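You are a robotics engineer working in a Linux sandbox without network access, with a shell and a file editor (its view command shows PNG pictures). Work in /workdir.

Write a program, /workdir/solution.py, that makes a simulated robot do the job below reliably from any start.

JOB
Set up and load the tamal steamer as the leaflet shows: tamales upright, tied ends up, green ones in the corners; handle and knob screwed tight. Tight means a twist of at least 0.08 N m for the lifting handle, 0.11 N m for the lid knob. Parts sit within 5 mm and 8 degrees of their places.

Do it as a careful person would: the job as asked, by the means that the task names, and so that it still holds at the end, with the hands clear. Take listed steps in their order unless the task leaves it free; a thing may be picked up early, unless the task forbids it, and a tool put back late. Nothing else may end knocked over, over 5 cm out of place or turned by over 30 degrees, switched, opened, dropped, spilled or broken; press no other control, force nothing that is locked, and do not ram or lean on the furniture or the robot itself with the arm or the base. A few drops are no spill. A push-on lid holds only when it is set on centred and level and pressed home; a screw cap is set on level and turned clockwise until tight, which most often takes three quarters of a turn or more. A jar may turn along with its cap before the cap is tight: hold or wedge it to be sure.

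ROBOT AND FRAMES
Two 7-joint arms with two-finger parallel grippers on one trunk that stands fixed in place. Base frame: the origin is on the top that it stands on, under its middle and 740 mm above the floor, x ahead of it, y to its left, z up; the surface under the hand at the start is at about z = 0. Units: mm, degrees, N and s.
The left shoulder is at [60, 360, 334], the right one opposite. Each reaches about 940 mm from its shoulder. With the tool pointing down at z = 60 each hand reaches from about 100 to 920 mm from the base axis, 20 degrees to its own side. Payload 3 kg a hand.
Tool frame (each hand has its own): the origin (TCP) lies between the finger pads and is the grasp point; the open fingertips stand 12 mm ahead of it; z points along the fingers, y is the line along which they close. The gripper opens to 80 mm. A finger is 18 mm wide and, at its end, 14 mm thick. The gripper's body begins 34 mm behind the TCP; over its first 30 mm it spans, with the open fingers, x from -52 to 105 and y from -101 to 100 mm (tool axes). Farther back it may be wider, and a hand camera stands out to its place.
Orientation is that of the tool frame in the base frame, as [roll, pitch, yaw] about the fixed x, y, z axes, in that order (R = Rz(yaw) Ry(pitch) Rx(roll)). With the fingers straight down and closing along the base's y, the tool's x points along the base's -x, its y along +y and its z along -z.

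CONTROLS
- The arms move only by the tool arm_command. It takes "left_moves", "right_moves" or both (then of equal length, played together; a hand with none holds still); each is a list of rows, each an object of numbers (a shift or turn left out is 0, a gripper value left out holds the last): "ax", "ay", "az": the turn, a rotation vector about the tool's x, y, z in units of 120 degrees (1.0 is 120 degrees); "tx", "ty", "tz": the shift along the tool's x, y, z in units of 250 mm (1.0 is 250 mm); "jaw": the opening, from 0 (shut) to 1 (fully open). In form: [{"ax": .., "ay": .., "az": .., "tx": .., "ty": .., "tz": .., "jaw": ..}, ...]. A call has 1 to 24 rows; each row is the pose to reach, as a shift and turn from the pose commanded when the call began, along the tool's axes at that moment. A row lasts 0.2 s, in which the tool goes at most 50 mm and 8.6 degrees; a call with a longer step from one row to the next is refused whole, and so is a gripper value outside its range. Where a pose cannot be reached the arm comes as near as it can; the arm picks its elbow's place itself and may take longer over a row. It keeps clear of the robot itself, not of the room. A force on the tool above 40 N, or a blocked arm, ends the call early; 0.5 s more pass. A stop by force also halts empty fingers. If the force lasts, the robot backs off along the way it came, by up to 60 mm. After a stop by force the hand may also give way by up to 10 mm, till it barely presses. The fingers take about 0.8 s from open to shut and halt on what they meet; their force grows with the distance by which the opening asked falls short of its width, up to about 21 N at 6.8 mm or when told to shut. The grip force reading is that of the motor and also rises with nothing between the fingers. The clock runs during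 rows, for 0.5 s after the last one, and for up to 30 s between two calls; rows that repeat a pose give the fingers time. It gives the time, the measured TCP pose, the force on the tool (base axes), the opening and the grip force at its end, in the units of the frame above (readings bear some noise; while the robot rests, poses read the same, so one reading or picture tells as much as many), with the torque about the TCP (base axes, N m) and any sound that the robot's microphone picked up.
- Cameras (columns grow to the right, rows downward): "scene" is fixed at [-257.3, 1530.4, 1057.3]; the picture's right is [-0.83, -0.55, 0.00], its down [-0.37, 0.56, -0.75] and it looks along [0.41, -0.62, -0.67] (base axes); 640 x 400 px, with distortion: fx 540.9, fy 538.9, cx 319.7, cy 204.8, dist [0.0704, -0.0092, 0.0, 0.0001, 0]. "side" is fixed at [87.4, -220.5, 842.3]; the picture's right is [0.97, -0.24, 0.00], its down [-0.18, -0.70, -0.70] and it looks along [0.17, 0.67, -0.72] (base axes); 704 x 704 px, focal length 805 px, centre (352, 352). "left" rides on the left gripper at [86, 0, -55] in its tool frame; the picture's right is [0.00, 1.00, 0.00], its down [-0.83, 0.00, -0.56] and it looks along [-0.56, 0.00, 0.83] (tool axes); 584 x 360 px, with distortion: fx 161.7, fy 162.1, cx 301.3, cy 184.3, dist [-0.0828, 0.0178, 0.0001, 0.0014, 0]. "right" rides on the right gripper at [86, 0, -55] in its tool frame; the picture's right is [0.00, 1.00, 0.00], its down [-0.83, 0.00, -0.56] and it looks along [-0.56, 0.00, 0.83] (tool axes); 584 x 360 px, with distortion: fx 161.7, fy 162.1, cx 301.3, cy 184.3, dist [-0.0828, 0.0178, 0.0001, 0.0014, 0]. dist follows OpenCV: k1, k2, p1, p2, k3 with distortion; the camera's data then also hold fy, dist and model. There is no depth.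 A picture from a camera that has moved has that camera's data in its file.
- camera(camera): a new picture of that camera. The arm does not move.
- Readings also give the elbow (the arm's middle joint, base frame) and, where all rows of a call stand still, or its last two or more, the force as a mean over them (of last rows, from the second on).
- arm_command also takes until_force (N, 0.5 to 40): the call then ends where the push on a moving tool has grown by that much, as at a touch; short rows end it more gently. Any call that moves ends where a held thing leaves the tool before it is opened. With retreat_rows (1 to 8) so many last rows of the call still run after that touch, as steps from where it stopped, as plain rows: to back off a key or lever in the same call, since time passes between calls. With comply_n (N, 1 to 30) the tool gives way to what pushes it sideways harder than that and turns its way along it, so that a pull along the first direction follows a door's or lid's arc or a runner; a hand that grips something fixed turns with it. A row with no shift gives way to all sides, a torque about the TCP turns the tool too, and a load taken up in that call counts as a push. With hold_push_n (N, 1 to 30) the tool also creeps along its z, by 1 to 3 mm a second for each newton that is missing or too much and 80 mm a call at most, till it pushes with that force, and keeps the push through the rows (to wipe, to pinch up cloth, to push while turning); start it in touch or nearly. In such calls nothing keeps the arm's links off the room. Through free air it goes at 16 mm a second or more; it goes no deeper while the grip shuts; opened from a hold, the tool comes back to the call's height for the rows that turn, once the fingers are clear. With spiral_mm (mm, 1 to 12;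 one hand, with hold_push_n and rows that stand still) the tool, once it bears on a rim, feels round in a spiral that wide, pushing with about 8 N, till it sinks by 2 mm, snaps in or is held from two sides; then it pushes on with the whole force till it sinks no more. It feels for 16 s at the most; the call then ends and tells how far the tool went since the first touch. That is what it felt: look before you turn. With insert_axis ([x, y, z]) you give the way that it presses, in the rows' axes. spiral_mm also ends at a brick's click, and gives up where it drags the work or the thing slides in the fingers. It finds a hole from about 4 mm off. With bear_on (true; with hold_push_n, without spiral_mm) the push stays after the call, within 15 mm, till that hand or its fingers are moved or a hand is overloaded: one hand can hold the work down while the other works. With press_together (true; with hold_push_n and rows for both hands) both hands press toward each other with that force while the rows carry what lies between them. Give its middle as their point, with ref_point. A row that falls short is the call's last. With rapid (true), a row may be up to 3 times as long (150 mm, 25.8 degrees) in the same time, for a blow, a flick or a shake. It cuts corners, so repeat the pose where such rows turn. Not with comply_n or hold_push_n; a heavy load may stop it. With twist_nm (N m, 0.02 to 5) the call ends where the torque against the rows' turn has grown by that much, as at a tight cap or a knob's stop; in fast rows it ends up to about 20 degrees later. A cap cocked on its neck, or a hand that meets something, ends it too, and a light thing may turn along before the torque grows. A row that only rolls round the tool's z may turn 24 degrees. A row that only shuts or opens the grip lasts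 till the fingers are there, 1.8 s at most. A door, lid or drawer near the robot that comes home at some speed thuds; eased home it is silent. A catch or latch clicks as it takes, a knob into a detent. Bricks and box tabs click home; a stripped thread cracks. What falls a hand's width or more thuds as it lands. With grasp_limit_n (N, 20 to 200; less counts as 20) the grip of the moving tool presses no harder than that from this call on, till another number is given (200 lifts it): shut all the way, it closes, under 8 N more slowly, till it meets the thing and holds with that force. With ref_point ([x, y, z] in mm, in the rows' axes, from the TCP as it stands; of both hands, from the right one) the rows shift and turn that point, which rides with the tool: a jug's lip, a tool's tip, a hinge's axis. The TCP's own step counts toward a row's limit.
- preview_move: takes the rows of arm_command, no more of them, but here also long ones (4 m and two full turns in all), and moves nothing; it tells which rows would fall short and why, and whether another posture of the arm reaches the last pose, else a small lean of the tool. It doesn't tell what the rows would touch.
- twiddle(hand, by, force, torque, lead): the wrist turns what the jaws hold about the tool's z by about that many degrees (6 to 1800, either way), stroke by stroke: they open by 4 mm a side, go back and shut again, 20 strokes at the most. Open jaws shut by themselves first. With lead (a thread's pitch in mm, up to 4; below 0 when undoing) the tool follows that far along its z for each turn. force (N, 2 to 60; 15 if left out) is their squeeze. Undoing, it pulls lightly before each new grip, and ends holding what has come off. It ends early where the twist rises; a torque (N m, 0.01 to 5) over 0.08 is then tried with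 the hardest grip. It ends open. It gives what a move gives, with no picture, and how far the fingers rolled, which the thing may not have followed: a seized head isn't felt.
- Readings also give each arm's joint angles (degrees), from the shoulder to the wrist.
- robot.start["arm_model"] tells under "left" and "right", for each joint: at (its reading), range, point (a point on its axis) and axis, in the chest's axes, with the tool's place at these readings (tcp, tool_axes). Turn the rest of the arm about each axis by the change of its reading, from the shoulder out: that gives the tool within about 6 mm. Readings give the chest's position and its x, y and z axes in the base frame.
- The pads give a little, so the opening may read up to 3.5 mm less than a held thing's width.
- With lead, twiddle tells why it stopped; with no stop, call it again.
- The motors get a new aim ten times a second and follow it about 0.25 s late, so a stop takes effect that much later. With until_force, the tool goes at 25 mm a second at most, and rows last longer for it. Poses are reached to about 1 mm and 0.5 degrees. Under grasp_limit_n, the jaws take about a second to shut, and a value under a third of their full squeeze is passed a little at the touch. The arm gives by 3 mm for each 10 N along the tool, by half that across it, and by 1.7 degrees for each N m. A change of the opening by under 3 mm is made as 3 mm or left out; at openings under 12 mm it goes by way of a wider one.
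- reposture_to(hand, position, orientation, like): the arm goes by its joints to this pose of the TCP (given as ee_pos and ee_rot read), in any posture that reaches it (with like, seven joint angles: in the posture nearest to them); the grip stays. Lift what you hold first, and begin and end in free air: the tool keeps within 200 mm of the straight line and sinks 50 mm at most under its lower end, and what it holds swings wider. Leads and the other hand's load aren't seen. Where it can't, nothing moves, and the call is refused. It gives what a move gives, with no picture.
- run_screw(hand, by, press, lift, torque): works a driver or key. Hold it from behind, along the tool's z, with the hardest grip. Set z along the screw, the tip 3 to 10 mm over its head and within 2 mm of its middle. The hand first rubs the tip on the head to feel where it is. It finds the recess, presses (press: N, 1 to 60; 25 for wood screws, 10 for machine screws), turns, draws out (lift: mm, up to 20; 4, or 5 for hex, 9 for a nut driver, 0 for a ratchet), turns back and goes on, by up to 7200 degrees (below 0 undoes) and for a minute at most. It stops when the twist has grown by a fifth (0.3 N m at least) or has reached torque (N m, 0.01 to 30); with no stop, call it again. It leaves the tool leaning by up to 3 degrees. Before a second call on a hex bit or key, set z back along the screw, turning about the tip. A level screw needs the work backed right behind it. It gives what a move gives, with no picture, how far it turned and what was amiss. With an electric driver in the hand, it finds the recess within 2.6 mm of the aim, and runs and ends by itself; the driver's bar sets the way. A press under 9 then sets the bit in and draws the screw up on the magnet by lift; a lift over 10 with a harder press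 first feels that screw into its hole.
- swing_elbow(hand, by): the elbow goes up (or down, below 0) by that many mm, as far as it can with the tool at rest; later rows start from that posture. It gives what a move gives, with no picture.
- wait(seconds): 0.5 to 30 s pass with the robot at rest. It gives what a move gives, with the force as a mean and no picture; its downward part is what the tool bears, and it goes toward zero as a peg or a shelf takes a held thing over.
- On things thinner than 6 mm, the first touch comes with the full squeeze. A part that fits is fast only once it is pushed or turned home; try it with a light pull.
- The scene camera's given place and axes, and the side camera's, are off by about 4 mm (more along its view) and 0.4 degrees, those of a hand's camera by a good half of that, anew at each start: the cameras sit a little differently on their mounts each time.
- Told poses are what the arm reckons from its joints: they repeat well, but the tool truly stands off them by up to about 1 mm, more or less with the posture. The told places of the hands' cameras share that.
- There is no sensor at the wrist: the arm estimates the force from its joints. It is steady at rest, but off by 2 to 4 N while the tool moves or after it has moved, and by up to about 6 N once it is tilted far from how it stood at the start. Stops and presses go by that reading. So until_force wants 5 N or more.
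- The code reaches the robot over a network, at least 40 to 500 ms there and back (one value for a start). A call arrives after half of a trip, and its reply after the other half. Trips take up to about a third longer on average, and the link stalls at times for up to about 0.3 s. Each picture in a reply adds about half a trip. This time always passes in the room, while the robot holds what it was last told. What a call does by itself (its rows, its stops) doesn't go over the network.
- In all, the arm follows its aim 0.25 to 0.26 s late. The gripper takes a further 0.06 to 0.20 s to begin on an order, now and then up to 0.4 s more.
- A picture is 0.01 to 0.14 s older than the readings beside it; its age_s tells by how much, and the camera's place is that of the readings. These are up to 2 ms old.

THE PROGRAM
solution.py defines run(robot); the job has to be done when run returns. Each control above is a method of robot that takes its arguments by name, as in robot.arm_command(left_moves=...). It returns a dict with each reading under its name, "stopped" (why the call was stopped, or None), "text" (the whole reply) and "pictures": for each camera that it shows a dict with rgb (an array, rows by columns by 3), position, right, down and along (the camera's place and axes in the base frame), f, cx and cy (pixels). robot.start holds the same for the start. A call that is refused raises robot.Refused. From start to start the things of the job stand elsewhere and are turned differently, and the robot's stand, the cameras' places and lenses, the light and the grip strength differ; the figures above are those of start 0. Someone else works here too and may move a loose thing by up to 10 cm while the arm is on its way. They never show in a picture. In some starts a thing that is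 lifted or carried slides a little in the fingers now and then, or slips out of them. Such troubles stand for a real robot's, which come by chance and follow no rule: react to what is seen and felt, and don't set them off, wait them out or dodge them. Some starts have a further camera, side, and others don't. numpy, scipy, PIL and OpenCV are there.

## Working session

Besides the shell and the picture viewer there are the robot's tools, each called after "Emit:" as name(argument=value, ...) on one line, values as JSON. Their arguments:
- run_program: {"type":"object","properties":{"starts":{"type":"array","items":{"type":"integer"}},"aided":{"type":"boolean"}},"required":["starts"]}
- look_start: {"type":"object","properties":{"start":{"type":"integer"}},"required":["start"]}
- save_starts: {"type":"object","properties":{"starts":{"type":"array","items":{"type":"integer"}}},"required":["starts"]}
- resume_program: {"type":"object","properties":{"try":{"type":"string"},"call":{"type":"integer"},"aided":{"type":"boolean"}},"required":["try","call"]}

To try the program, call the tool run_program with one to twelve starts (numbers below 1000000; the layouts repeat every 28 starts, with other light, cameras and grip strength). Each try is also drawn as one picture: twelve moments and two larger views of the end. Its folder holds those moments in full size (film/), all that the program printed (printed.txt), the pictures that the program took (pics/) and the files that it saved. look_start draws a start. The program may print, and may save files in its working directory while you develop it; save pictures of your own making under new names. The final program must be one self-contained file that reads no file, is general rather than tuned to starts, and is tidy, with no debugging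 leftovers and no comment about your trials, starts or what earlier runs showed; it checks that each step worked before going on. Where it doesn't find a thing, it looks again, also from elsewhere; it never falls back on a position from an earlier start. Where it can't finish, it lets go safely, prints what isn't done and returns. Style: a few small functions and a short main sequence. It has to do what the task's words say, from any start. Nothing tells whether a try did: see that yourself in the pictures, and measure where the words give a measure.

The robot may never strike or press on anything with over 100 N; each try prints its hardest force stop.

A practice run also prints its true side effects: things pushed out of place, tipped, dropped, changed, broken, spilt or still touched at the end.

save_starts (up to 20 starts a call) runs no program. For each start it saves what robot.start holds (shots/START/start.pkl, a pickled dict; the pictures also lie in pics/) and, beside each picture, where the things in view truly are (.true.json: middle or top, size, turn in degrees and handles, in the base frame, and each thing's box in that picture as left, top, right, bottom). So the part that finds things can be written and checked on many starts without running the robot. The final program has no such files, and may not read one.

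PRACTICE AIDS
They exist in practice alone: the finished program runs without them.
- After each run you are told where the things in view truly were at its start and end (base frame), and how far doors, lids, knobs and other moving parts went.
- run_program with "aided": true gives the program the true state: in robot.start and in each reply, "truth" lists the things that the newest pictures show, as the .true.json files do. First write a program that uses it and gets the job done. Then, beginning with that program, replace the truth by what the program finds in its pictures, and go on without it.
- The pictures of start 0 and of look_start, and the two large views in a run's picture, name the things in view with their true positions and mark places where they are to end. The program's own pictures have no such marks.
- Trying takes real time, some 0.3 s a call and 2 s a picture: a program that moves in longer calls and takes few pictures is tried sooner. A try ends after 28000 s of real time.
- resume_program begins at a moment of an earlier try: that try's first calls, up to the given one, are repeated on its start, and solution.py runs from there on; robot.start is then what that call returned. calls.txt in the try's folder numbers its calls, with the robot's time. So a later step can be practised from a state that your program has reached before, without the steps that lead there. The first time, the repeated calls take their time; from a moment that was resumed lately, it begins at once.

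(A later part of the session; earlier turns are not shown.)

Emit:
run_program(starts=[7,3], aided=true)

```text
start 7: the program ran to its end; ended at 323 s after 235 calls; force stops 0; side effects: ts leaf0 broken; ts leaf2 broken; ts leaf3 broken; picture: runs/030_start7/film.png
truly, at the start (base frame, mm): tamal steamer pot middle [299.0, 551.0, 49.0], turned -89.0 degrees; steaming rack middle [199.0, 957.0, 25.0], turned -116.0 degrees; silver divider middle [340.0, 734.0, 33.0], turned 0.0 degrees; red divider middle [340.0, 802.0, 33.0], turned 0.0 degrees; silver divider middle [340.0, 700.0, 33.0], turned 0.0 degrees; red divider middle [340.0, 768.0, 33.0], turned 0.0 degrees; banana-leaf tamal middle [353.0, 377.0, 28.0], turned -91.0 degrees; banana-leaf tamal middle [356.0, 312.0, 28.0], turned -86.0 degrees; banana-leaf tamal middle [358.0, 239.0, 28.0], turned -89.0 degrees; banana-leaf tamal middle [361.0, 174.0, 28.0], turned -84.0 degrees; corn-husk tamal middle [218.0, 377.0, 28.0], turned -85.0 degrees; corn-husk tamal middle [221.0, 303.0, 28.0], turned -90.0 degrees; corn-husk tamal middle [223.0, 236.0, 28.0], turned -87.0 degrees; corn-husk tamal middle [226.0, 162.0, 28.0], turned -92.0 degrees; domed steamer lid middle [523.0, 943.0, 34.0], turned -71.0 degrees; lifting handle middle [195.0, 780.0, 39.0], turned -90.0 degrees
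truly, at the end (base frame, mm): tamal steamer pot middle [299.0, 551.0, 49.0], turned -89.0 degrees; steaming rack middle [199.0, 957.0, 25.0], turned -116.0 degrees; silver divider middle [340.0, 734.0, 33.0], turned 0.0 degrees; red divider middle [340.0, 802.0, 33.0], turned 0.0 degrees; silver divider middle [340.0, 700.0, 33.0], turned 0.0 degrees; red divider middle [340.0, 768.0, 33.0], turned 0.0 degrees; banana-leaf tamal middle [352.0, 378.0, 28.0], turned -93.0 degrees; banana-leaf tamal middle [354.0, 312.0, 28.0], turned -87.0 degrees; banana-leaf tamal middle [358.0, 238.0, 28.0], turned -89.0 degrees; banana-leaf tamal middle [361.0, 175.0, 28.0], turned -85.0 degrees; corn-husk tamal middle [218.0, 377.0, 28.0], turned -85.0 degrees; corn-husk tamal middle [221.0, 303.0, 28.0], turned -90.0 degrees; corn-husk tamal middle [223.0, 236.0, 28.0], turned -87.0 degrees; corn-husk tamal middle [226.0, 162.0, 28.0], turned -92.0 degrees; domed steamer lid middle [523.0, 943.0, 34.0], turned -71.0 degrees; lifting handle middle [195.0, 780.0, 39.0], turned -90.0 degrees
limit 19.4 20.4/9.7,20.4/8.9 19.9/3.7,19.9/3.9 19.9/4.3,19.9/4.8 19.7/7.3,19.7/7.1
limit 19.0 19.7/5.3,19.7/5.1 19.7/7.5,19.7/7.7 14.9/29.1S,19.0/0.2 19.0/0.0,19.0/0.0
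limit 18.6 19.9/0.1,19.9/0.0 19.9/0.2,19.9/0.1 18.5/0.1,18.5/0.1 20.4/0.0,20.4/0.1
limit 18.2 17.3/0.1,17.3/0.1 17.8/0.0,17.8/0.1 19.7/0.0,19.7/0.1 19.7/0.0,19.7/0.1
two 19.4 18.2/37.6,19.2/0.0 19.2/0.0,19.2/0.0 19.2/0.2,19.2/0.0 19.2/0.0,19.2/0.0
two 19.0 19.2/0.0,19.2/0.0 19.2/0.2,19.2/0.1 19.2/0.0,19.2/0.1 19.2/0.1,19.2/0.0
two 18.6 18.2/0.0,18.2/0.1 18.2/0.2,18.2/0.2 18.2/0.2,18.2/0.1 18.2/0.0,18.2/0.0
two 18.2 18.2/0.1,18.2/0.1 18.2/0.0,18.2/0.1 18.2/0.2,18.2/0.1 18.2/0.0,18.2/0.0
direct 19.4 20.4/11.2,20.4/10.8 20.4/8.9,20.4/9.0 20.2/10.8,20.2/10.3 20.4/9.5,20.2/9.0
direct 19.0 19.7/8.6,19.7/9.3 19.9/8.8,19.9/9.0 19.9/8.6,19.9/8.5 19.9/8.8,19.9/9.0
direct 18.6 19.7/8.6,19.7/9.3 19.7/9.1,19.7/8.9 19.4/10.5,19.7/8.8 19.2/16.7,19.7/6.3
direct 18.2 19.2/9.0,19.2/8.6 19.2/10.7,19.0/8.7 19.0/16.4,19.2/9.3 19.2/9.5,19.2/10.0
ramp 19.4 20.4/9.7,20.4/9.6 20.4/9.1,20.4/9.3 20.4/9.6,20.4/9.5 20.4/9.3,20.4/9.7
ramp 19.0 20.2/12.8,20.2/12.6 19.2/2.1S,19.2/2.5 18.5/7.8,18.5/8.1 19.2/2.4S,19.2/2.7
ramp 18.6 18.7/0.1,18.7/0.0 18.7/0.0,18.7/0.1 18.7/0.0,18.7/0.1 18.7/0.1,18.7/0.0
ramp 18.2 18.7/0.0,18.7/0.0 18.7/0.0,18.7/0.0 18.7/0.0,18.7/0.1 18.7/0.1,18.7/0.0

start 3: the program ran to its end; ended at 296 s after 236 calls; force stops 0; side effects: ts leaf1 broken; picture: runs/030_start3/film.png
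truly, at the start (base frame, mm): tamal steamer pot middle [356.0, 555.0, 49.0], turned -88.0 degrees; steaming rack middle [220.0, 939.0, 25.0], turned -105.0 degrees; silver divider middle [340.0, 734.0, 33.0], turned 0.0 degrees; red divider middle [340.0, 802.0, 33.0], turned 0.0 degrees; silver divider middle [340.0, 700.0, 33.0], turned 0.0 degrees; red divider middle [340.0, 768.0, 33.0], turned 0.0 degrees; banana-leaf tamal middle [409.0, 369.0, 28.0], turned -95.0 degrees; banana-leaf tamal middle [407.0, 304.0, 28.0], turned -90.0 degrees; banana-leaf tamal middle [405.0, 231.0, 28.0], turned -93.0 degrees; banana-leaf tamal middle [403.0, 165.0, 28.0], turned -88.0 degrees; corn-husk tamal middle [274.0, 378.0, 28.0], turned -89.0 degrees; corn-husk tamal middle [272.0, 304.0, 28.0], turned -94.0 degrees; corn-husk tamal middle [270.0, 237.0, 28.0], turned -91.0 degrees; corn-husk tamal middle [268.0, 163.0, 28.0], turned -96.0 degrees; domed steamer lid middle [449.0, 933.0, 34.0], turned -95.0 degrees; lifting handle middle [195.0, 780.0, 39.0], turned -90.0 degrees
truly, at the end (base frame, mm): tamal steamer pot middle [356.0, 555.0, 49.0], turned -88.0 degrees; steaming rack middle [220.0, 939.0, 25.0], turned -105.0 degrees; silver divider middle [340.0, 734.0, 33.0], turned 0.0 degrees; red divider middle [340.0, 802.0, 33.0], turned 0.0 degrees; silver divider middle [340.0, 700.0, 33.0], turned 0.0 degrees; red divider middle [340.0, 768.0, 33.0], turned 0.0 degrees; banana-leaf tamal middle [383.0, 348.0, 28.0], turned -91.0 degrees; banana-leaf tamal middle [406.0, 304.0, 28.0], turned -90.0 degrees; banana-leaf tamal middle [403.0, 232.0, 28.0], turned -95.0 degrees; banana-leaf tamal middle [403.0, 166.0, 28.0], turned -89.0 degrees; corn-husk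 tamal middle [274.0, 378.0, 28.0], turned -89.0 degrees; corn-husk tamal middle [272.0, 304.0, 28.0], turned -94.0 degrees; corn-husk tamal middle [270.0, 237.0, 28.0], turned -91.0 degrees; corn-husk tamal middle [268.0, 163.0, 28.0], turned -96.0 degrees; domed steamer lid middle [449.0, 933.0, 34.0], turned -95.0 degrees; lifting handle middle [195.0, 780.0, 39.0], turned -90.0 degrees
limit 19.4 20.7/6.4,20.7/6.9 20.4/10.2,20.4/10.2 20.4/8.7,20.4/9.0 20.4/8.9,20.4/9.5
limit 19.0 20.4/8.3,20.4/8.2 20.4/8.1,20.4/7.7 20.4/8.5,20.4/9.0 20.2/8.4,20.2/8.5
limit 18.6 20.0/11.6,20.0/12.1 20.1/8.8,20.1/8.2 20.0/10.6,20.0/10.8 20.1/8.5,20.1/8.9
limit 18.2 19.8/12.5,19.8/12.7 19.5/14.1,19.5/11.4 19.7/8.6,19.7/9.0 19.7/8.5,19.7/8.6
two 19.4 20.5/7.0,20.5/7.5 20.4/7.6,20.4/7.4 20.4/7.7,20.4/7.5 20.4/4.5,20.5/6.3
two 19.0 20.0/8.4,20.1/7.9 20.0/8.3,20.0/8.3 20.0/8.3,20.0/8.0 19.9/7.7,20.0/8.0
two 18.6 20.0/8.0,20.0/8.7 19.8/10.6,19.8/10.8 19.9/8.5,19.9/8.3 19.7/10.4,19.7/10.5
two 18.2 19.6/13.1,19.5/12.5 19.6/11.2,19.6/11.0 19.6/10.5,19.6/9.9 19.5/11.0,19.5/10.3
direct 19.4 19.8/2.6S,19.8/2.5 15.6/23.8S,19.1/0.1 19.1/0.1,19.1/0.2 19.1/0.0,19.1/0.1
direct 19.0 19.1/0.1,19.1/0.1 19.1/0.0,19.1/0.0 19.1/0.1,19.1/0.0 19.1/0.0,19.1/0.1
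direct 18.6 19.1/0.0,19.1/0.0 19.1/0.0,19.1/0.2 19.1/0.0,19.1/0.1 19.1/0.1,19.1/0.0
direct 18.2 18.1/0.1,18.1/0.1 18.1/0.1,18.1/0.1 18.1/0.1,18.1/0.1 18.1/0.1,18.1/0.1
ramp 19.4 19.1/0.1,19.1/0.1 19.2/0.0,19.2/0.1 19.2/0.0,19.2/0.0 19.2/0.0,19.2/0.0
ramp 19.0 19.2/0.0,19.2/0.1 19.2/0.1,19.2/0.0 19.2/0.0,19.2/0.1 19.2/0.1,19.2/0.1
ramp 18.6 18.1/0.1,18.1/0.0 18.1/0.1,18.1/0.0 18.1/0.0,18.1/0.1 18.1/0.0,18.1/0.1
ramp 18.2 18.1/0.0,18.1/0.0 18.1/0.1,18.1/0.0 18.1/0.1,18.1/0.0 18.1/0.1,18.1/0.2
```

```bash
cd /workdir && ls && wc -l src/*.py && cat build.py && cat src/arm.py
```

```text
build.py
c1.py
c2.py
c3.py
dump.py
ed.py
exp
explib.py
geo.py
kin.py
lay.py
lf.py
lg.py
mont.py
mounts.pkl
pics
runs
s1.py
s2.py
s3.py
s4.py
s5.py
s6.py
s7.py
s8.py
s9.py
shots
solution.py
src
start0
t0.py
t1.py
t10.py
t11.py
t12.py
t2.py
t3.py
t4.py
t5.py
t6.py
t7.py
t8.py
t9.py
tv.sh
v
vt.py
x1.py
  198 src/arm.py
   66 src/dev.py
  394 src/job.py
  378 src/see.py
 1036 total
import sys,re
parts=[open(f'/workdir/src/{n}.py').read().strip('\n') for n in ('arm','see','job')]
text='\n\n\n'.join(parts)+'\n'
if sys.argv[1:2]==['final']:
    text=''.join(l for l in text.splitlines(True) if not l.strip().startswith('note('))
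else:
    text+=open('/workdir/src/dev.py').read()+'\n'+'\n'.join(sys.argv[1:])+'\n'
open('/workdir/solution.py','w').write(text)
compile(text,'solution.py','exec');print(len(text.splitlines()),'lines')
"""Sets up and loads the tamal steamer with the left arm and the camera on its hand."""
from collections import namedtuple
from functools import partial
from types import SimpleNamespace

import cv2
import numpy as np
from scipy.optimize import least_squares
from scipy.spatial.transform import Rotation

UP = np.array([0.0, 0.0, 1.0])
SHOULDER = np.array([60.0, 360.0, 334.0])
CAMERA = np.array([86.0, 0.0, -55.0])
OVERHEAD = 34.0


class Trouble(Exception):
    pass


# Geometry. A pose is (x, y, z, yaw); models are lists of convex solids, given by their corners.

def turn(axis, degrees):
    return Rotation.from_euler(axis, degrees, degrees=True).as_matrix()


def heading(yaw):
    return np.array([np.cos(np.radians(yaw)), np.sin(np.radians(yaw)), 0.0])


def bearing(point):
    return np.degrees(np.arctan2(point[1] - SHOULDER[1], point[0] - SHOULDER[0]))


def wrap(angle, middle=0.0, period=360):
    return (angle - middle + period / 2) % period - period / 2 + middle


def at(point, z):
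    return np.array([point[0], point[1], z], float)


def apart(one, other):
    return np.hypot(one[0] - other[0], one[1] - other[1])


def tool_axes(yaw, lean):
    """Fingers down and closing across yaw; lean tips the wrist toward yaw, away from the camera's side."""
    return turn("z", yaw) @ turn("y", lean) @ np.diag([-1.0, 1.0, -1.0])


def overhead(camera, yaw):
    """The tool's pose and opening with which the hand camera looks straight down from that point."""
    return np.asarray(camera, float) - tool_axes(yaw, OVERHEAD) @ CAMERA, yaw, OVERHEAD, 80


def placed(points, pose):
    return points @ turn("z", pose[3]).T + pose[:3]


def circle(radius, z, count=48, depth=None):
    angle = np.arange(count) * 2 * np.pi / count
    return np.c_[radius * np.cos(angle), (depth or radius) * np.sin(angle), np.full(count, z)]


def lathe(*sections, count=48, flatten=1.0):
    return np.vstack([circle(flatten * radius, z, count, radius) for radius, z in sections])


def tube(one, other, radius):
    ball = lathe(*[(radius * np.cos(a), radius * np.sin(a)) for a in (-1.2, -0.6, 0, 0.6, 1.2)], count=12)
    return np.vstack([ball + one, ball + other])


def box(x, y, z, spacing=1000):
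    ticks = [np.linspace(low, high, 2 + int((high - low) / spacing)) for low, high in (x, y, z)]
    return np.stack(np.meshgrid(*ticks), -1).reshape(-1, 3)


# Motion

class Arm:
    def __init__(self, robot, side):
        self.robot, self.side, self.reply = robot, side, robot.start
        self.yaw, self.mount, self.table = 0.0, np.zeros(6), np.full(3, 180.0)
        self.strength, self.taken_at = None, None
        self.adopt()

    def read(self, name):
        return self.reply[f"{self.side}_{name}"]

    def measured(self):
        return np.array(self.read("ee_pos"), float), turn("xyz", self.read("ee_rot"))

    def adopt(self, yaw_near=None):
        """Takes the measured pose as the commanded one."""
        self.pos, self.rot = self.measured()
        self.goal = self.pos
        self.yaw = wrap(np.degrees(np.arctan2(-self.rot[0, 1], self.rot[1, 1])), self.yaw if yaw_near is None else yaw_near)
        self.lean = np.degrees(np.arctan2(self.rot[2, 0], -self.rot[2, 2]))

    def row(self, pos, rot):
        shift = self.rot.T @ (pos - self.pos) / 250
        twist = Rotation.from_matrix(self.rot.T @ rot).as_rotvec(degrees=True) / 120
        return dict(zip(("tx", "ty", "tz", "ax", "ay", "az"), map(float, [*shift, *twist])))

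    def send(self, rows, **options):
        self.reply = self.robot.arm_command(**{f"{self.side}_moves": rows}, **options)
        stopped = self.reply["stopped"]
        if stopped:
            self.adopt()
            if "left the tool" in stopped:
                self.taken_at = None
                raise Trouble("it slipped out of the fingers")
        return stopped

    def arrive(self, waypoint):
        """Checks that the waypoint was reached and corrects a share of the error with the next move."""
        self.goal, (self.yaw, self.lean) = waypoint[:3], waypoint[3:]
        pos, rot = self.measured()
        aimed = tool_axes(self.yaw, self.lean)
        gap = Rotation.from_matrix(aimed.T @ rot).as_rotvec(degrees=True)
        if np.linalg.norm(pos - self.goal) > 6 or np.linalg.norm(gap) > 3:
            self.adopt()
            raise Trouble("the arm fell short of a pose")
        self.pos = self.goal + 0.3 * (pos - self.goal)
        self.rot = aimed @ Rotation.from_rotvec(0.3 * gap, degrees=True).as_matrix()

    def move(self, pos=None, yaw=None, lean=None, jaw=None, step=40, **options):
        """A straight move. With until_force it tells whether it ended at a touch."""
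        here = np.r_[self.goal, self.yaw, self.lean]
        way = np.r_[self.goal if pos is None else pos, self.yaw if yaw is None else yaw, self.lean if lean is None else lean] - here
        count = max(1, int(np.ceil(max(np.linalg.norm(way[:3]) / step, np.hypot(*way[3:]) / 7.5))))
        path = [here + way * (k + 1) / count for k in range(count)]
        for first in range(0, count, 24):
            part = path[first:first + 24]
            rows = [self.row(p[:3], tool_axes(*p[3:])) for p in part]
            if jaw is not None:
                rows[0]["jaw"] = jaw / 80
            if self.send(rows, **options):
                if "until_force" in options:
                    return True
                raise Trouble("the hand met something on its way")
            self.arrive(part[-1])
        return False

    def rise(self, height):
        if self.goal[2] < height - 2:
            self.move(at(self.goal, height))

    def lower(self, pos, step=5, force=10):
        """A move that ends at a touch; a touch counts when it is felt twice."""
        for _ in range(2):
            if not self.move(pos, step=step, until_force=force):
                return

    def travel(self, pos, yaw=0.0, lean=0.0, jaw=None, above=210):
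        """Up, across and down; a short way is taken directly."""
        if apart(pos, self.goal) > 30 or abs(yaw - self.yaw) > 30:
            self.rise(above)
            self.move(at(pos, max(above, pos[2])), yaw, lean, jaw)
        if np.linalg.norm(np.r_[pos - self.goal, yaw - self.yaw, lean - self.lean]) > 0.05:
            self.move(pos, yaw, lean, jaw)

    def straighten_elbow(self):
        if abs(self.read("joint angles")[2]) > 35:
            self.rise(270)
            neutral = [-bearing(self.goal), 0, 0, 150, 0, 60, self.yaw - bearing(self.goal)]
            self.reply = self.robot.reposture_to(hand=self.side, position=self.read("ee_pos"), orientation=self.read("ee_rot"),
                                                 like=[float(angle) for angle in neutral])
            self.adopt()

    def jaws(self, opening):
        self.send([{"jaw": opening / 80}])
        return self.read("gripper_width")

    def grip(self, pos, width):
        """Goes down round a rigid thing of that width and shuts on it."""
        self.lower(pos)
        if np.linalg.norm(self.goal - pos) > 2.5:
            raise Trouble("the fingers met something")
        if abs(self.jaws(0) - width) > min(3.5, 0.55 * width):
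            raise Trouble("the grip missed")
        self.strength, self.taken_at = self.read("grip_force"), (self.goal, self.yaw, self.lean)

    def release(self, margin=10):
        self.taken_at = None
        self.jaws(min(80, self.read("gripper_width") + margin))

    def look(self):
        picture = self.robot.camera(camera=self.side)["pictures"][self.side]
        return View(picture, self.measured(), self.read("gripper_width"), self.mount, self.table)

    def look_down(self, camera, yaw=0.0, above=210):
        self.travel(*overhead(camera, yaw), above)
        return self.look()
```

```bash
cd /workdir && cat src/see.py
```

```text
# Pictures

def ramp(value, zero, one):
    return np.clip((value - zero) / (one - zero), 0, 1)


def sample(image, pixels):
    pixels = np.asarray(pixels, np.float32).reshape(len(pixels), -1, 2)
    return cv2.remap(image, pixels, None, cv2.INTER_LINEAR, borderMode=cv2.BORDER_CONSTANT)


class View:
    """One picture of the hand camera, with colours relative to the table's."""

    def __init__(self, picture, tool, opening, mount, table):
        self.picture, self.tool = picture, tool
        self.matrix = np.array([[picture["f"], 0, picture["cx"]], [0, picture["fy"], picture["cy"]], [0, 0, 1.0]])
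        self.remount(mount)
        self.r, self.g, self.b = cv2.split(np.float32(np.asarray(picture["rgb"]) / table))
        self.free = np.zeros_like(self.r)
        self.free[2:int(picture["cy"] + 0.72 * picture["fy"]), 2:-2] = 1
        for side in (1, -1):
            for part in FINGER:
                corners = self.project(tool[0] + ((part + [0, opening / 2, 0]) * [1, side, 1]) @ tool[1].T)
                cv2.fillConvexPoly(self.free, cv2.convexHull(np.int32(corners.round())), 0)

    def remount(self, mount):
        told = np.array([self.picture[axis] for axis in ("right", "down", "along")], float)
        self.place = self.picture["position"] + mount[:3] @ told
        self.axes = Rotation.from_rotvec(mount[3:], degrees=True).as_matrix() @ told

    def flat(self, points):
        seen = (points - self.place) @ self.axes.T
        return np.clip(seen[..., :2] / np.maximum(seen[..., 2:], 1e-3), -4, 4)

    def project(self, points):
        x, y = np.moveaxis(self.flat(points), -1, 0)
        k1, k2, p1, p2, k3 = self.picture["dist"]
        rr = x * x + y * y
        gain = 1 + rr * (k1 + rr * (k2 + rr * k3))
        bent = [x * gain + 2 * p1 * x * y + p2 * (rr + 2 * x * x), y * gain + p1 * (rr + 2 * y * y) + 2 * p2 * x * y]
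        return np.stack(bent, -1) * self.matrix.diagonal()[:2] + self.matrix[:2, 2]

    def plan(self, feature, centre, half, pitch=1.0):
        """The feature as seen from straight above on the level of centre, and the place of each cell."""
        ticks = np.arange(-int(half / pitch), int(half / pitch) + 1) * pitch
        points = np.stack(np.meshgrid(ticks, ticks, [0.0], indexing="ij"), -1)[:, :, 0] + centre[:3]
        return sample(feature, self.project(points)), points

    def values(self, feature, points):
        return sample(feature, self.project(points))


def table_colour(view):
    colours = np.asarray(view.picture["rgb"])[view.free > 0]
    low, high = np.percentile(colours.sum(1), (55, 85))
    return np.median(colours[(colours.sum(1) >= low) & (colours.sum(1) <= high)], 0)


def ratio(low, high):
    return (low + 0.02) / (high + 0.02)


def blue(view):
    return ramp(ratio(view.r, view.b), 0.8, 0.55) * ramp(ratio(view.g, view.b), 1.0, 0.85)


def red(view):
    return ramp(ratio(view.g, view.r), 0.6, 0.45)


def green(view):
    leaf = ramp(ratio(view.r, view.g), 1.0, 0.88) * ramp(ratio(view.b, view.g), 0.9, 0.75)
    return cv2.morphologyEx(leaf, cv2.MORPH_CLOSE, np.ones((7, 7), np.uint8))


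def corn(view):
    hue = ratio(view.g, view.r)
    return ramp(hue, 0.76, 0.83) * ramp(hue, 1.08, 1.0) * ramp(ratio(view.b, view.g), 0.86, 0.78)


def wood(view):
    return ramp(ratio(view.b, view.r), 0.8, 0.65) * ramp(ratio(view.g, view.r), 0.92, 0.84) * (1 - red(view))


def black(view):
    return ramp(np.maximum(view.r, view.b) / np.percentile(view.g[view.free > 0], 75), 0.6, 0.4)


def thin_dark(image, size):
    around = cv2.morphologyEx(image, cv2.MORPH_CLOSE, cv2.getStructuringElement(cv2.MORPH_ELLIPSE, (size, size)))
    return (around - image) / (around + 0.05)


def dim(view):
    return -view.r


def leafy(view):
    return 2 * view.g - view.r - view.b


def outline(view, solids, pose):
    """Model points on the visible silhouette of convex solids, with their outward directions in the picture."""
    flats = [np.float32(view.flat(placed(solid, pose))) for solid in solids]
    orders = [cv2.convexHull(flat, returnPoints=False)[:, 0] for flat in flats]
    points, normals = [], []
    for k, solid in enumerate(solids):
        loop = solid[np.r_[orders[k], orders[k][0]]]
        length = np.r_[0, np.cumsum(np.linalg.norm(np.diff(view.project(placed(loop, pose)), axis=0), axis=1))]
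        marks = np.arange(0, length[-1], max(1.5, length[-1] / 300))
        here, ahead = (np.stack([np.interp(marks + d, length, c) for c in loop.T], 1) for d in (0, 0.3))
        pixels = view.project(placed(here, pose))
        along = view.project(placed(ahead, pose)) - pixels
        keep = sample(view.free, pixels)[:, 0] > 0.99
        for other in set(range(len(solids))) - {k}:
            hull = flats[other][orders[other]]
            keep &= [cv2.pointPolygonTest(hull, tuple(p), True) < -0.004 for p in view.flat(placed(here, pose))]
        points.append(here[keep])
        normals.append((along[:, ::-1] * [1, -1] / (np.linalg.norm(along, axis=1, keepdims=True) + 1e-9))[keep])
    return np.vstack(points), np.vstack(normals)


def steepest_drop(feature, pixels, normals, reach):
    offsets = np.arange(-reach, reach + 0.1, 0.25)
    rays = pixels[:, None] + offsets[:, None] * normals[:, None]
    drop = sample(feature, rays - 0.75 * normals[:, None]) - sample(feature, rays + 0.75 * normals[:, None])
    best = np.argmax(drop * np.exp(-0.5 * (offsets / reach) ** 2), 1)
    weight = np.maximum(drop, 0) ** 3 * (abs(offsets - offsets[best, None]) <= 1.25) + 1e-12
    return (weight * offsets).sum(1) / weight.sum(1), drop[np.arange(len(drop)), best]


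def fit(view, feature, solids, pose, free=(0, 1), reaches=(7, 4, 2.5)):
    """Lays a model's silhouette on the places where the feature drops. Gives the pose and the share that agrees."""
    pose, free = np.array(pose, float), list(free)
    for reach in reaches:
        points, normals = outline(view, solids, pose)
        if len(points) < 20:
            return pose, 0.0
        pixels = view.project(placed(points, pose))
        offset, drop = steepest_drop(feature, pixels, normals, reach)
        sure = ramp(drop, 0.02, max(0.05, np.median(drop)))

        def misses(values):
            pose[free] = values[1:]
            return ((view.project(placed(points, pose)) - pixels) * normals).sum(1) + values[0] - offset

        guess = np.r_[0, pose[free]]
        best = least_squares(lambda v: np.r_[sure * misses(v), 2 * v[0], 0.02 * (v - guess)], guess, loss="cauchy", f_scale=reach / 6)
        agreed = np.mean((abs(misses(best.x)) < 1.2) & (drop > 0.03))
    return pose, agreed


def template(solid_list, yaw, pitch):
    """Weights that reward a band inside a model's outline, seen from above, and punish one outside it."""
    half = int(max(np.linalg.norm(solid[:, :2], axis=1).max() for solid in solid_list) / pitch) + 8
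    shape = np.zeros((2 * half + 1, 2 * half + 1), np.uint8)
    for solid in solid_list:
        corners = placed(solid, [0, 0, 0, yaw])[:, 1::-1] / pitch + half
        cv2.fillConvexPoly(shape, cv2.convexHull(np.int32(corners.round())), 1)
    inside, outside = (cv2.distanceTransform(side, cv2.DIST_L2, 3) for side in (shape, 1 - shape))
    inside, outside = (inside > 1) & (inside < 9), (outside > 1) & (outside < 6)
    return inside / inside.sum() - outside / outside.sum()


def candidates(view, thing, near, half, pitch=2.0):
    """Poses at which the thing's colour fills its outline, the best first."""
    mask, points = view.plan(thing.colour(view) * view.free, at(near, near[2] + thing.level), half + 110, pitch)
    scores = np.array([cv2.filter2D(mask, -1, template(thing.rough, yaw, pitch), borderType=cv2.BORDER_CONSTANT) for yaw in thing.yaws])
    best = scores.max(0) * (np.abs(points[..., :2] - near[:2]).max(2) <= half)
    for _ in range(8):
        cell = np.unravel_index(np.argmax(best), best.shape)
        if best[cell] < 0.4:
            return
        yield np.r_[at(points[cell], near[2]), thing.yaws[np.argmax(scores[(slice(None), *cell)])]]
        best[np.linalg.norm(points - points[cell], axis=2) < 42] = 0


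def find_all(view, thing, near, half):
    """Poses at which the thing's outline fits the picture and each of its solids shows its colour."""
    free = (0, 1, 3) if len(thing.yaws) > 1 else (0, 1)
    colour, found = thing.colour(view), []
    for guess in candidates(view, thing, near, half):
        pose, agreed = fit(view, thing.edge(view), thing.solids, guess, free)
        filled = min(view.values(colour, placed((solid + solid.mean(0)) / 2, pose)).mean() for solid in thing.solids)
        if agreed > thing.agreement and filled > 0.55 and all(apart(pose, other) > 30 for other in found):
            found.append(pose)
    return found


def find_lying(view, near, half, colour):
    """The lying tamal nearest to that place, with the height of what it lies on."""
    found = find_all(view, tamal(colour, False), near, half)
    if not found:
        return None
    pose = fit(view, leafy(view), LYING, min(found, key=partial(apart, near)), (0, 1, 2, 3), (4, 2.5, 2.5))[0]
    return fit(view, leafy(view), LYING, np.r_[at(pose, np.clip(pose[2], 0, BOARD)), pose[3]], (0, 1, 3), (2.5,))[0]


def find_tamales(view, near, half, colour):
    """The poses of the lying and of the upright tamales of that colour."""
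    lying = find_all(view, tamal(colour, False), near, half + 40)
    upright = find_all(view, tamal(colour, True), at(near, 0), half)
    return lying, [pose for pose in upright if all(apart(pose, other) > 50 for other in lying)]


def plumb_lean(view, colour):
    """The tool's lean at which a tamal that may have sagged in the fingers hangs plumb, from where its base shows."""
    angles, (pos, rot) = np.arange(-10, 80), view.tool
    rims = np.array([box((10, 10), (-8, 8), (89, 89), 4) @ (rot @ turn("y", angle)).T for angle in angles])
    covered = np.cumsum(view.values(colour(view), pos + rims).mean(1) - 0.4)
    if covered.max() < 4 or np.argmax(covered) == len(angles) - 1:
        raise Trouble("the tamal does not hang in the fingers as it should")
    return -float(angles[np.argmax(covered)])


def find_pot(view, near, half):
    """The pot's middle from its rim, and its yaw from its two grips."""
    bars = np.array([[side * x, y, 81.4] for side in (1, -1) for x, y in [(120, -14), (120, 0), (120, 14), (111, 27), (111, -27)]])
    lines = thin_dark(view.r, 11) * view.free
    for pose in [near] * (len(near) == 4) + list(candidates(view, POT, at(near, 0), half)):
        pose = fit(view, dim(view), POT.rough, pose)[0]
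        match = [view.values(lines, placed(bars, np.r_[pose[:3], yaw])).mean() for yaw in range(-90, 90)]
        pose, agreed = fit(view, dim(view), POT.solids, np.r_[pose[:3], np.argmax(match) - 90], (0, 1, 3), (4, 2.5, 2.5))
        if max(match) > 0.25 and agreed > 0.5:
            return pose
    return None


def find_lid(view, near, half):
    """The lid by its outline and its bare boss; from close by, the boss gives the middle."""
    for pose in find_all(view, LID, near, half):
        if view.values(blue(view), placed(circle(4, 58), pose)).mean() < 0.6 < view.values(blue(view), placed(circle(25, 53), pose)).mean():
            centre, agreed = fit(view, view.r - 0.3 * view.b, BOSS, pose, reaches=(6, 3, 2))
            return centre if agreed > 0.6 else pose
    return None


def stands_free(view, pose, radius, z):
    return view.values(black(view) + 1 - view.free, placed(circle(radius, z), pose)).mean() < 0.4


def find_handle(view, near, half):
    for pose in find_all(view, HANDLE, at(near, 0), half):
        if stands_free(view, pose, 26, 68) and view.values(wood(view), placed(circle(15, 8), pose)).mean() > 0.25:
            return pose
    return None


def find_knob(view, near, half):
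    return next((pose for pose in find_all(view, KNOB, near, half) if stands_free(view, pose, 34, 20)), None)


def find_stand(view, near, half):
    """The middle of the two red dividers in their stand."""
    for pose in candidates(view, RED_PAIR, at(near, 0), half):
        pose, agreed = fit(view, RED_PAIR.edge(view), RED_PAIR.solids, pose, (0, 1, 3), (10, 7, 4, 2.5))
        if agreed > 0.4:
            return pose
    return None


def find_top_edge(view, near, silver):
    """A standing divider seen from right above: a bright line with two slots, or a red line with two ends."""
    feature = view.g if silver else view.r - view.g
    stations, across = np.arange(-40, 41, 2.0) * (1 if silver else 1.6), np.arange(-12, 12.1, 0.25)
    grid = np.stack(np.meshgrid(stations, across, [0.0], indexing="ij"), -1)[:, :, 0]
    strip = view.values(feature, placed(grid, near))
    ridge = cv2.blur(strip, (9, 1)) - np.maximum(*(np.roll(cv2.blur(strip, (9, 1)), shift, 1) for shift in (14, -14)))
    offsets = across[16:-16][np.argmax(ridge[:, 16:-16], 1)]
    line = least_squares(lambda v: v[0] + v[1] * stations - offsets, [np.median(offsets), 0], loss="cauchy", f_scale=0.4)
    if np.mean(abs(line.fun) < 1) < 0.7:
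        return None
    pose = np.r_[placed(np.array([0, line.x[0], 0]), near), near[3] + np.degrees(line.x[1])]
    ticks, shifts = np.arange(-100, 100.1, 0.25), np.arange(-14, 14.01, 0.1)
    profile = cv2.GaussianBlur(view.values(feature, placed(np.outer(ticks, [1, 0, 0]), pose)), (1, 9), 0)[:, 0]
    level = np.log(np.maximum(profile, 0) + 0.1)
    marks = [(19, 0.5), (23.5, -1), (28, 0.5)] if silver else [(75, 1), (77, -1)]
    score = sum(weight * np.interp(shifts + side * x, ticks, level) for x, weight in marks for side in (1, -1))
    if score.max() < 0.25:
        return None
    weight = np.maximum(score - 0.7 * score.max(), 0) * (abs(shifts - shifts[np.argmax(score)]) < 2.5)
    return np.r_[pose[:3] + heading(pose[3]) * np.average(shifts, weights=weight), pose[3]]


def guess_rack(view, near, half):
    """The pose and apparent scale at which the rack's rings of holes cover most dark spots."""
    grey, points = view.plan(view.g, near, half + 75)
    spots = view.plan(view.free, near, half + 75)[0] * thin_dark(grey, 9)
    options = []
    for scale in np.arange(0.92, 1.07, 0.02):
        radius = np.hypot(*np.mgrid[-75:76, -75:76]) / scale
        kernel = np.cos((radius - 21.2) * 2 * np.pi / 13.7) * (radius > 14.4) * (radius < 69.2)
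        score = cv2.filter2D(spots, -1, kernel, borderType=cv2.BORDER_CONSTANT)
        options.append((score.max(), scale, np.argmax(score)))
    _, scale, cell = max(options)
    poses = [np.r_[points.reshape(-1, 3)[cell], yaw] for yaw in range(180)]
    return max(poses, key=lambda p: sample(spots, (placed(scale * HOLES, p) - points[0, 0])[:, 1::-1]).sum()), scale


def find_rack(view, near, half):
    """The rack's pose, with the numbers and the pixels of the holes that were seen."""
    pose, scale = guess_rack(view, near, half)
    values = np.r_[pose[[0, 1, 3]], scale]
    patch = box((-4, 4), (-4, 4), (0, 0), 0.5)
    patch = patch[np.linalg.norm(patch, axis=1) < 4.2]

    def holes(v):
        return placed(v[3] * HOLES, [v[0], v[1], near[2], v[2]])

    for _ in range(3):
        cells = holes(values)[:, None] + patch
        grey = view.values(view.g, cells)
        weight = np.maximum(np.percentile(grey, 45, axis=1, keepdims=True) - grey, 1e-6)
        found = (cells * weight[..., None]).sum(1) / weight.sum(1)[:, None]
        good = (grey.min(1) < 0.85 * np.percentile(grey, 75, axis=1)) & (view.values(view.free, cells).min(1) > 0.99)
        if good.sum() < 30:
            return None
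        values = least_squares(lambda v: (holes(v) - found)[good].ravel(), values, loss="cauchy", f_scale=0.4).x
    good &= np.linalg.norm(holes(values) - found, axis=1) < 1.2
    pose[[0, 1, 3]] = values[:3]
    return (pose, good, view.project(found[good])) if good.sum() >= 30 else None


def rack_pose(view, near, half):
    sighting = find_rack(view, near, half)
    return sighting and sighting[0]


def solve_mount(views, sightings):
    """The camera's error on its mount that makes all sightings of the rack agree."""
    pose = sightings[-1][0]

    def misses(values):
        holes = placed(HOLES, [values[6], values[7], pose[2], values[8]])
        errors = [0.3 * values[:3], 3 * values[3:6]]
        for view, (own, good, pixels) in zip(views, sightings):
            view.remount(values[:6])
            twin = holes if np.cos(np.radians(own[3] - pose[3])) > 0 else 2 * holes.mean(0) - holes
            errors.append((view.project(twin[good]) - pixels).ravel())
        return np.concatenate(errors)

    best = least_squares(misses, np.r_[np.zeros(6), pose[[0, 1, 3]]], loss="soft_l1", f_scale=0.3)
    return best.x[:6], np.median(abs(misses(best.x)))


# The parts, in millimetres

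BOARD, RACK_TOP, RACK_SEAT, LID_SEAT = 14.0, 20.2, 24.4, 90.0
Thing = namedtuple("Thing", "solids rough level colour edge yaws agreement", defaults=[[0], 0.6])

FINGER = [box((-10, 10), (-1, 16), (-10, 13)), np.vstack([box((-11, 11), (0, 20), (-8, -4)), box((-14, 14), (10, 44), (-34, -30))])]
HOLES = np.vstack([circle(21.2 + 13.7 * ring, 0, 10 + 6 * ring) for ring in range(4)])
POT_BODY = [lathe((90, 2), (94.2, 96.4), (91.8, 98.8), count=96)]
POT_GRIPS = [tube([side * x0, y0, 81.4], [side * x1, y1, 81.4], 3.3) for side in (1, -1)
             for x0, y0, x1, y1 in [(95, 27.5, 112, 27.5), (95, -27.5, 112, -27.5), (120, -19.5, 120, 19.5)]]
LID_SOLIDS = [lathe((86, 0), (96, 8.4), (96, 11.4)), lathe((85.3, 12), (85.3, 42.8), (10, 54))]
BOSS = [lathe((8.7, 56.2), (8.7, 58.2)), lathe((2.2, 55), (2.2, 68))]
HANDLE_HEAD = [lathe((11.7, 55.5), (11.7, 72.4), (8.7, 76))]
KNOB_SOLIDS = [lathe((10.7, 0), (10.7, 14)), lathe((16.5, 15.4), (16.5, 26), (15, 27.5))]
RED_PLATES = [box((-76, 76), (y - 1.5, y + 1.5), (25, 60)) for y in (-17, 17)]
UPRIGHT = [lathe((15.8, 0), (18.1, 5), (18.6, 42), (17.8, 57), (15.8, 67), (8.4, 79), count=24, flatten=0.85),
           lathe((8.4, 79), (13, 97.5), count=24, flatten=0.82)]
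LYING = [solid[:, ::-1] + [-49, 0, 14.5] for solid in UPRIGHT]

POT = Thing(POT_BODY + POT_GRIPS, POT_BODY, 97, blue, dim)
LID = Thing(LID_SOLIDS, LID_SOLIDS[1:], 43, blue, dim)
HANDLE = Thing(HANDLE_HEAD, HANDLE_HEAD, 68, black, dim)
KNOB = Thing(KNOB_SOLIDS, KNOB_SOLIDS, 22, black, dim)
RED_PAIR = Thing(RED_PLATES, [np.vstack(RED_PLATES)], 55, red, lambda view: view.r - 1.5 * view.g, range(-90, 90, 6))


def tamal(colour, upright):
    if upright:
        return Thing(UPRIGHT, UPRIGHT, 60, colour, leafy, [90], 0.4)
    return Thing(LYING, LYING, 18, colour, leafy, range(-180, 180, 10))
```

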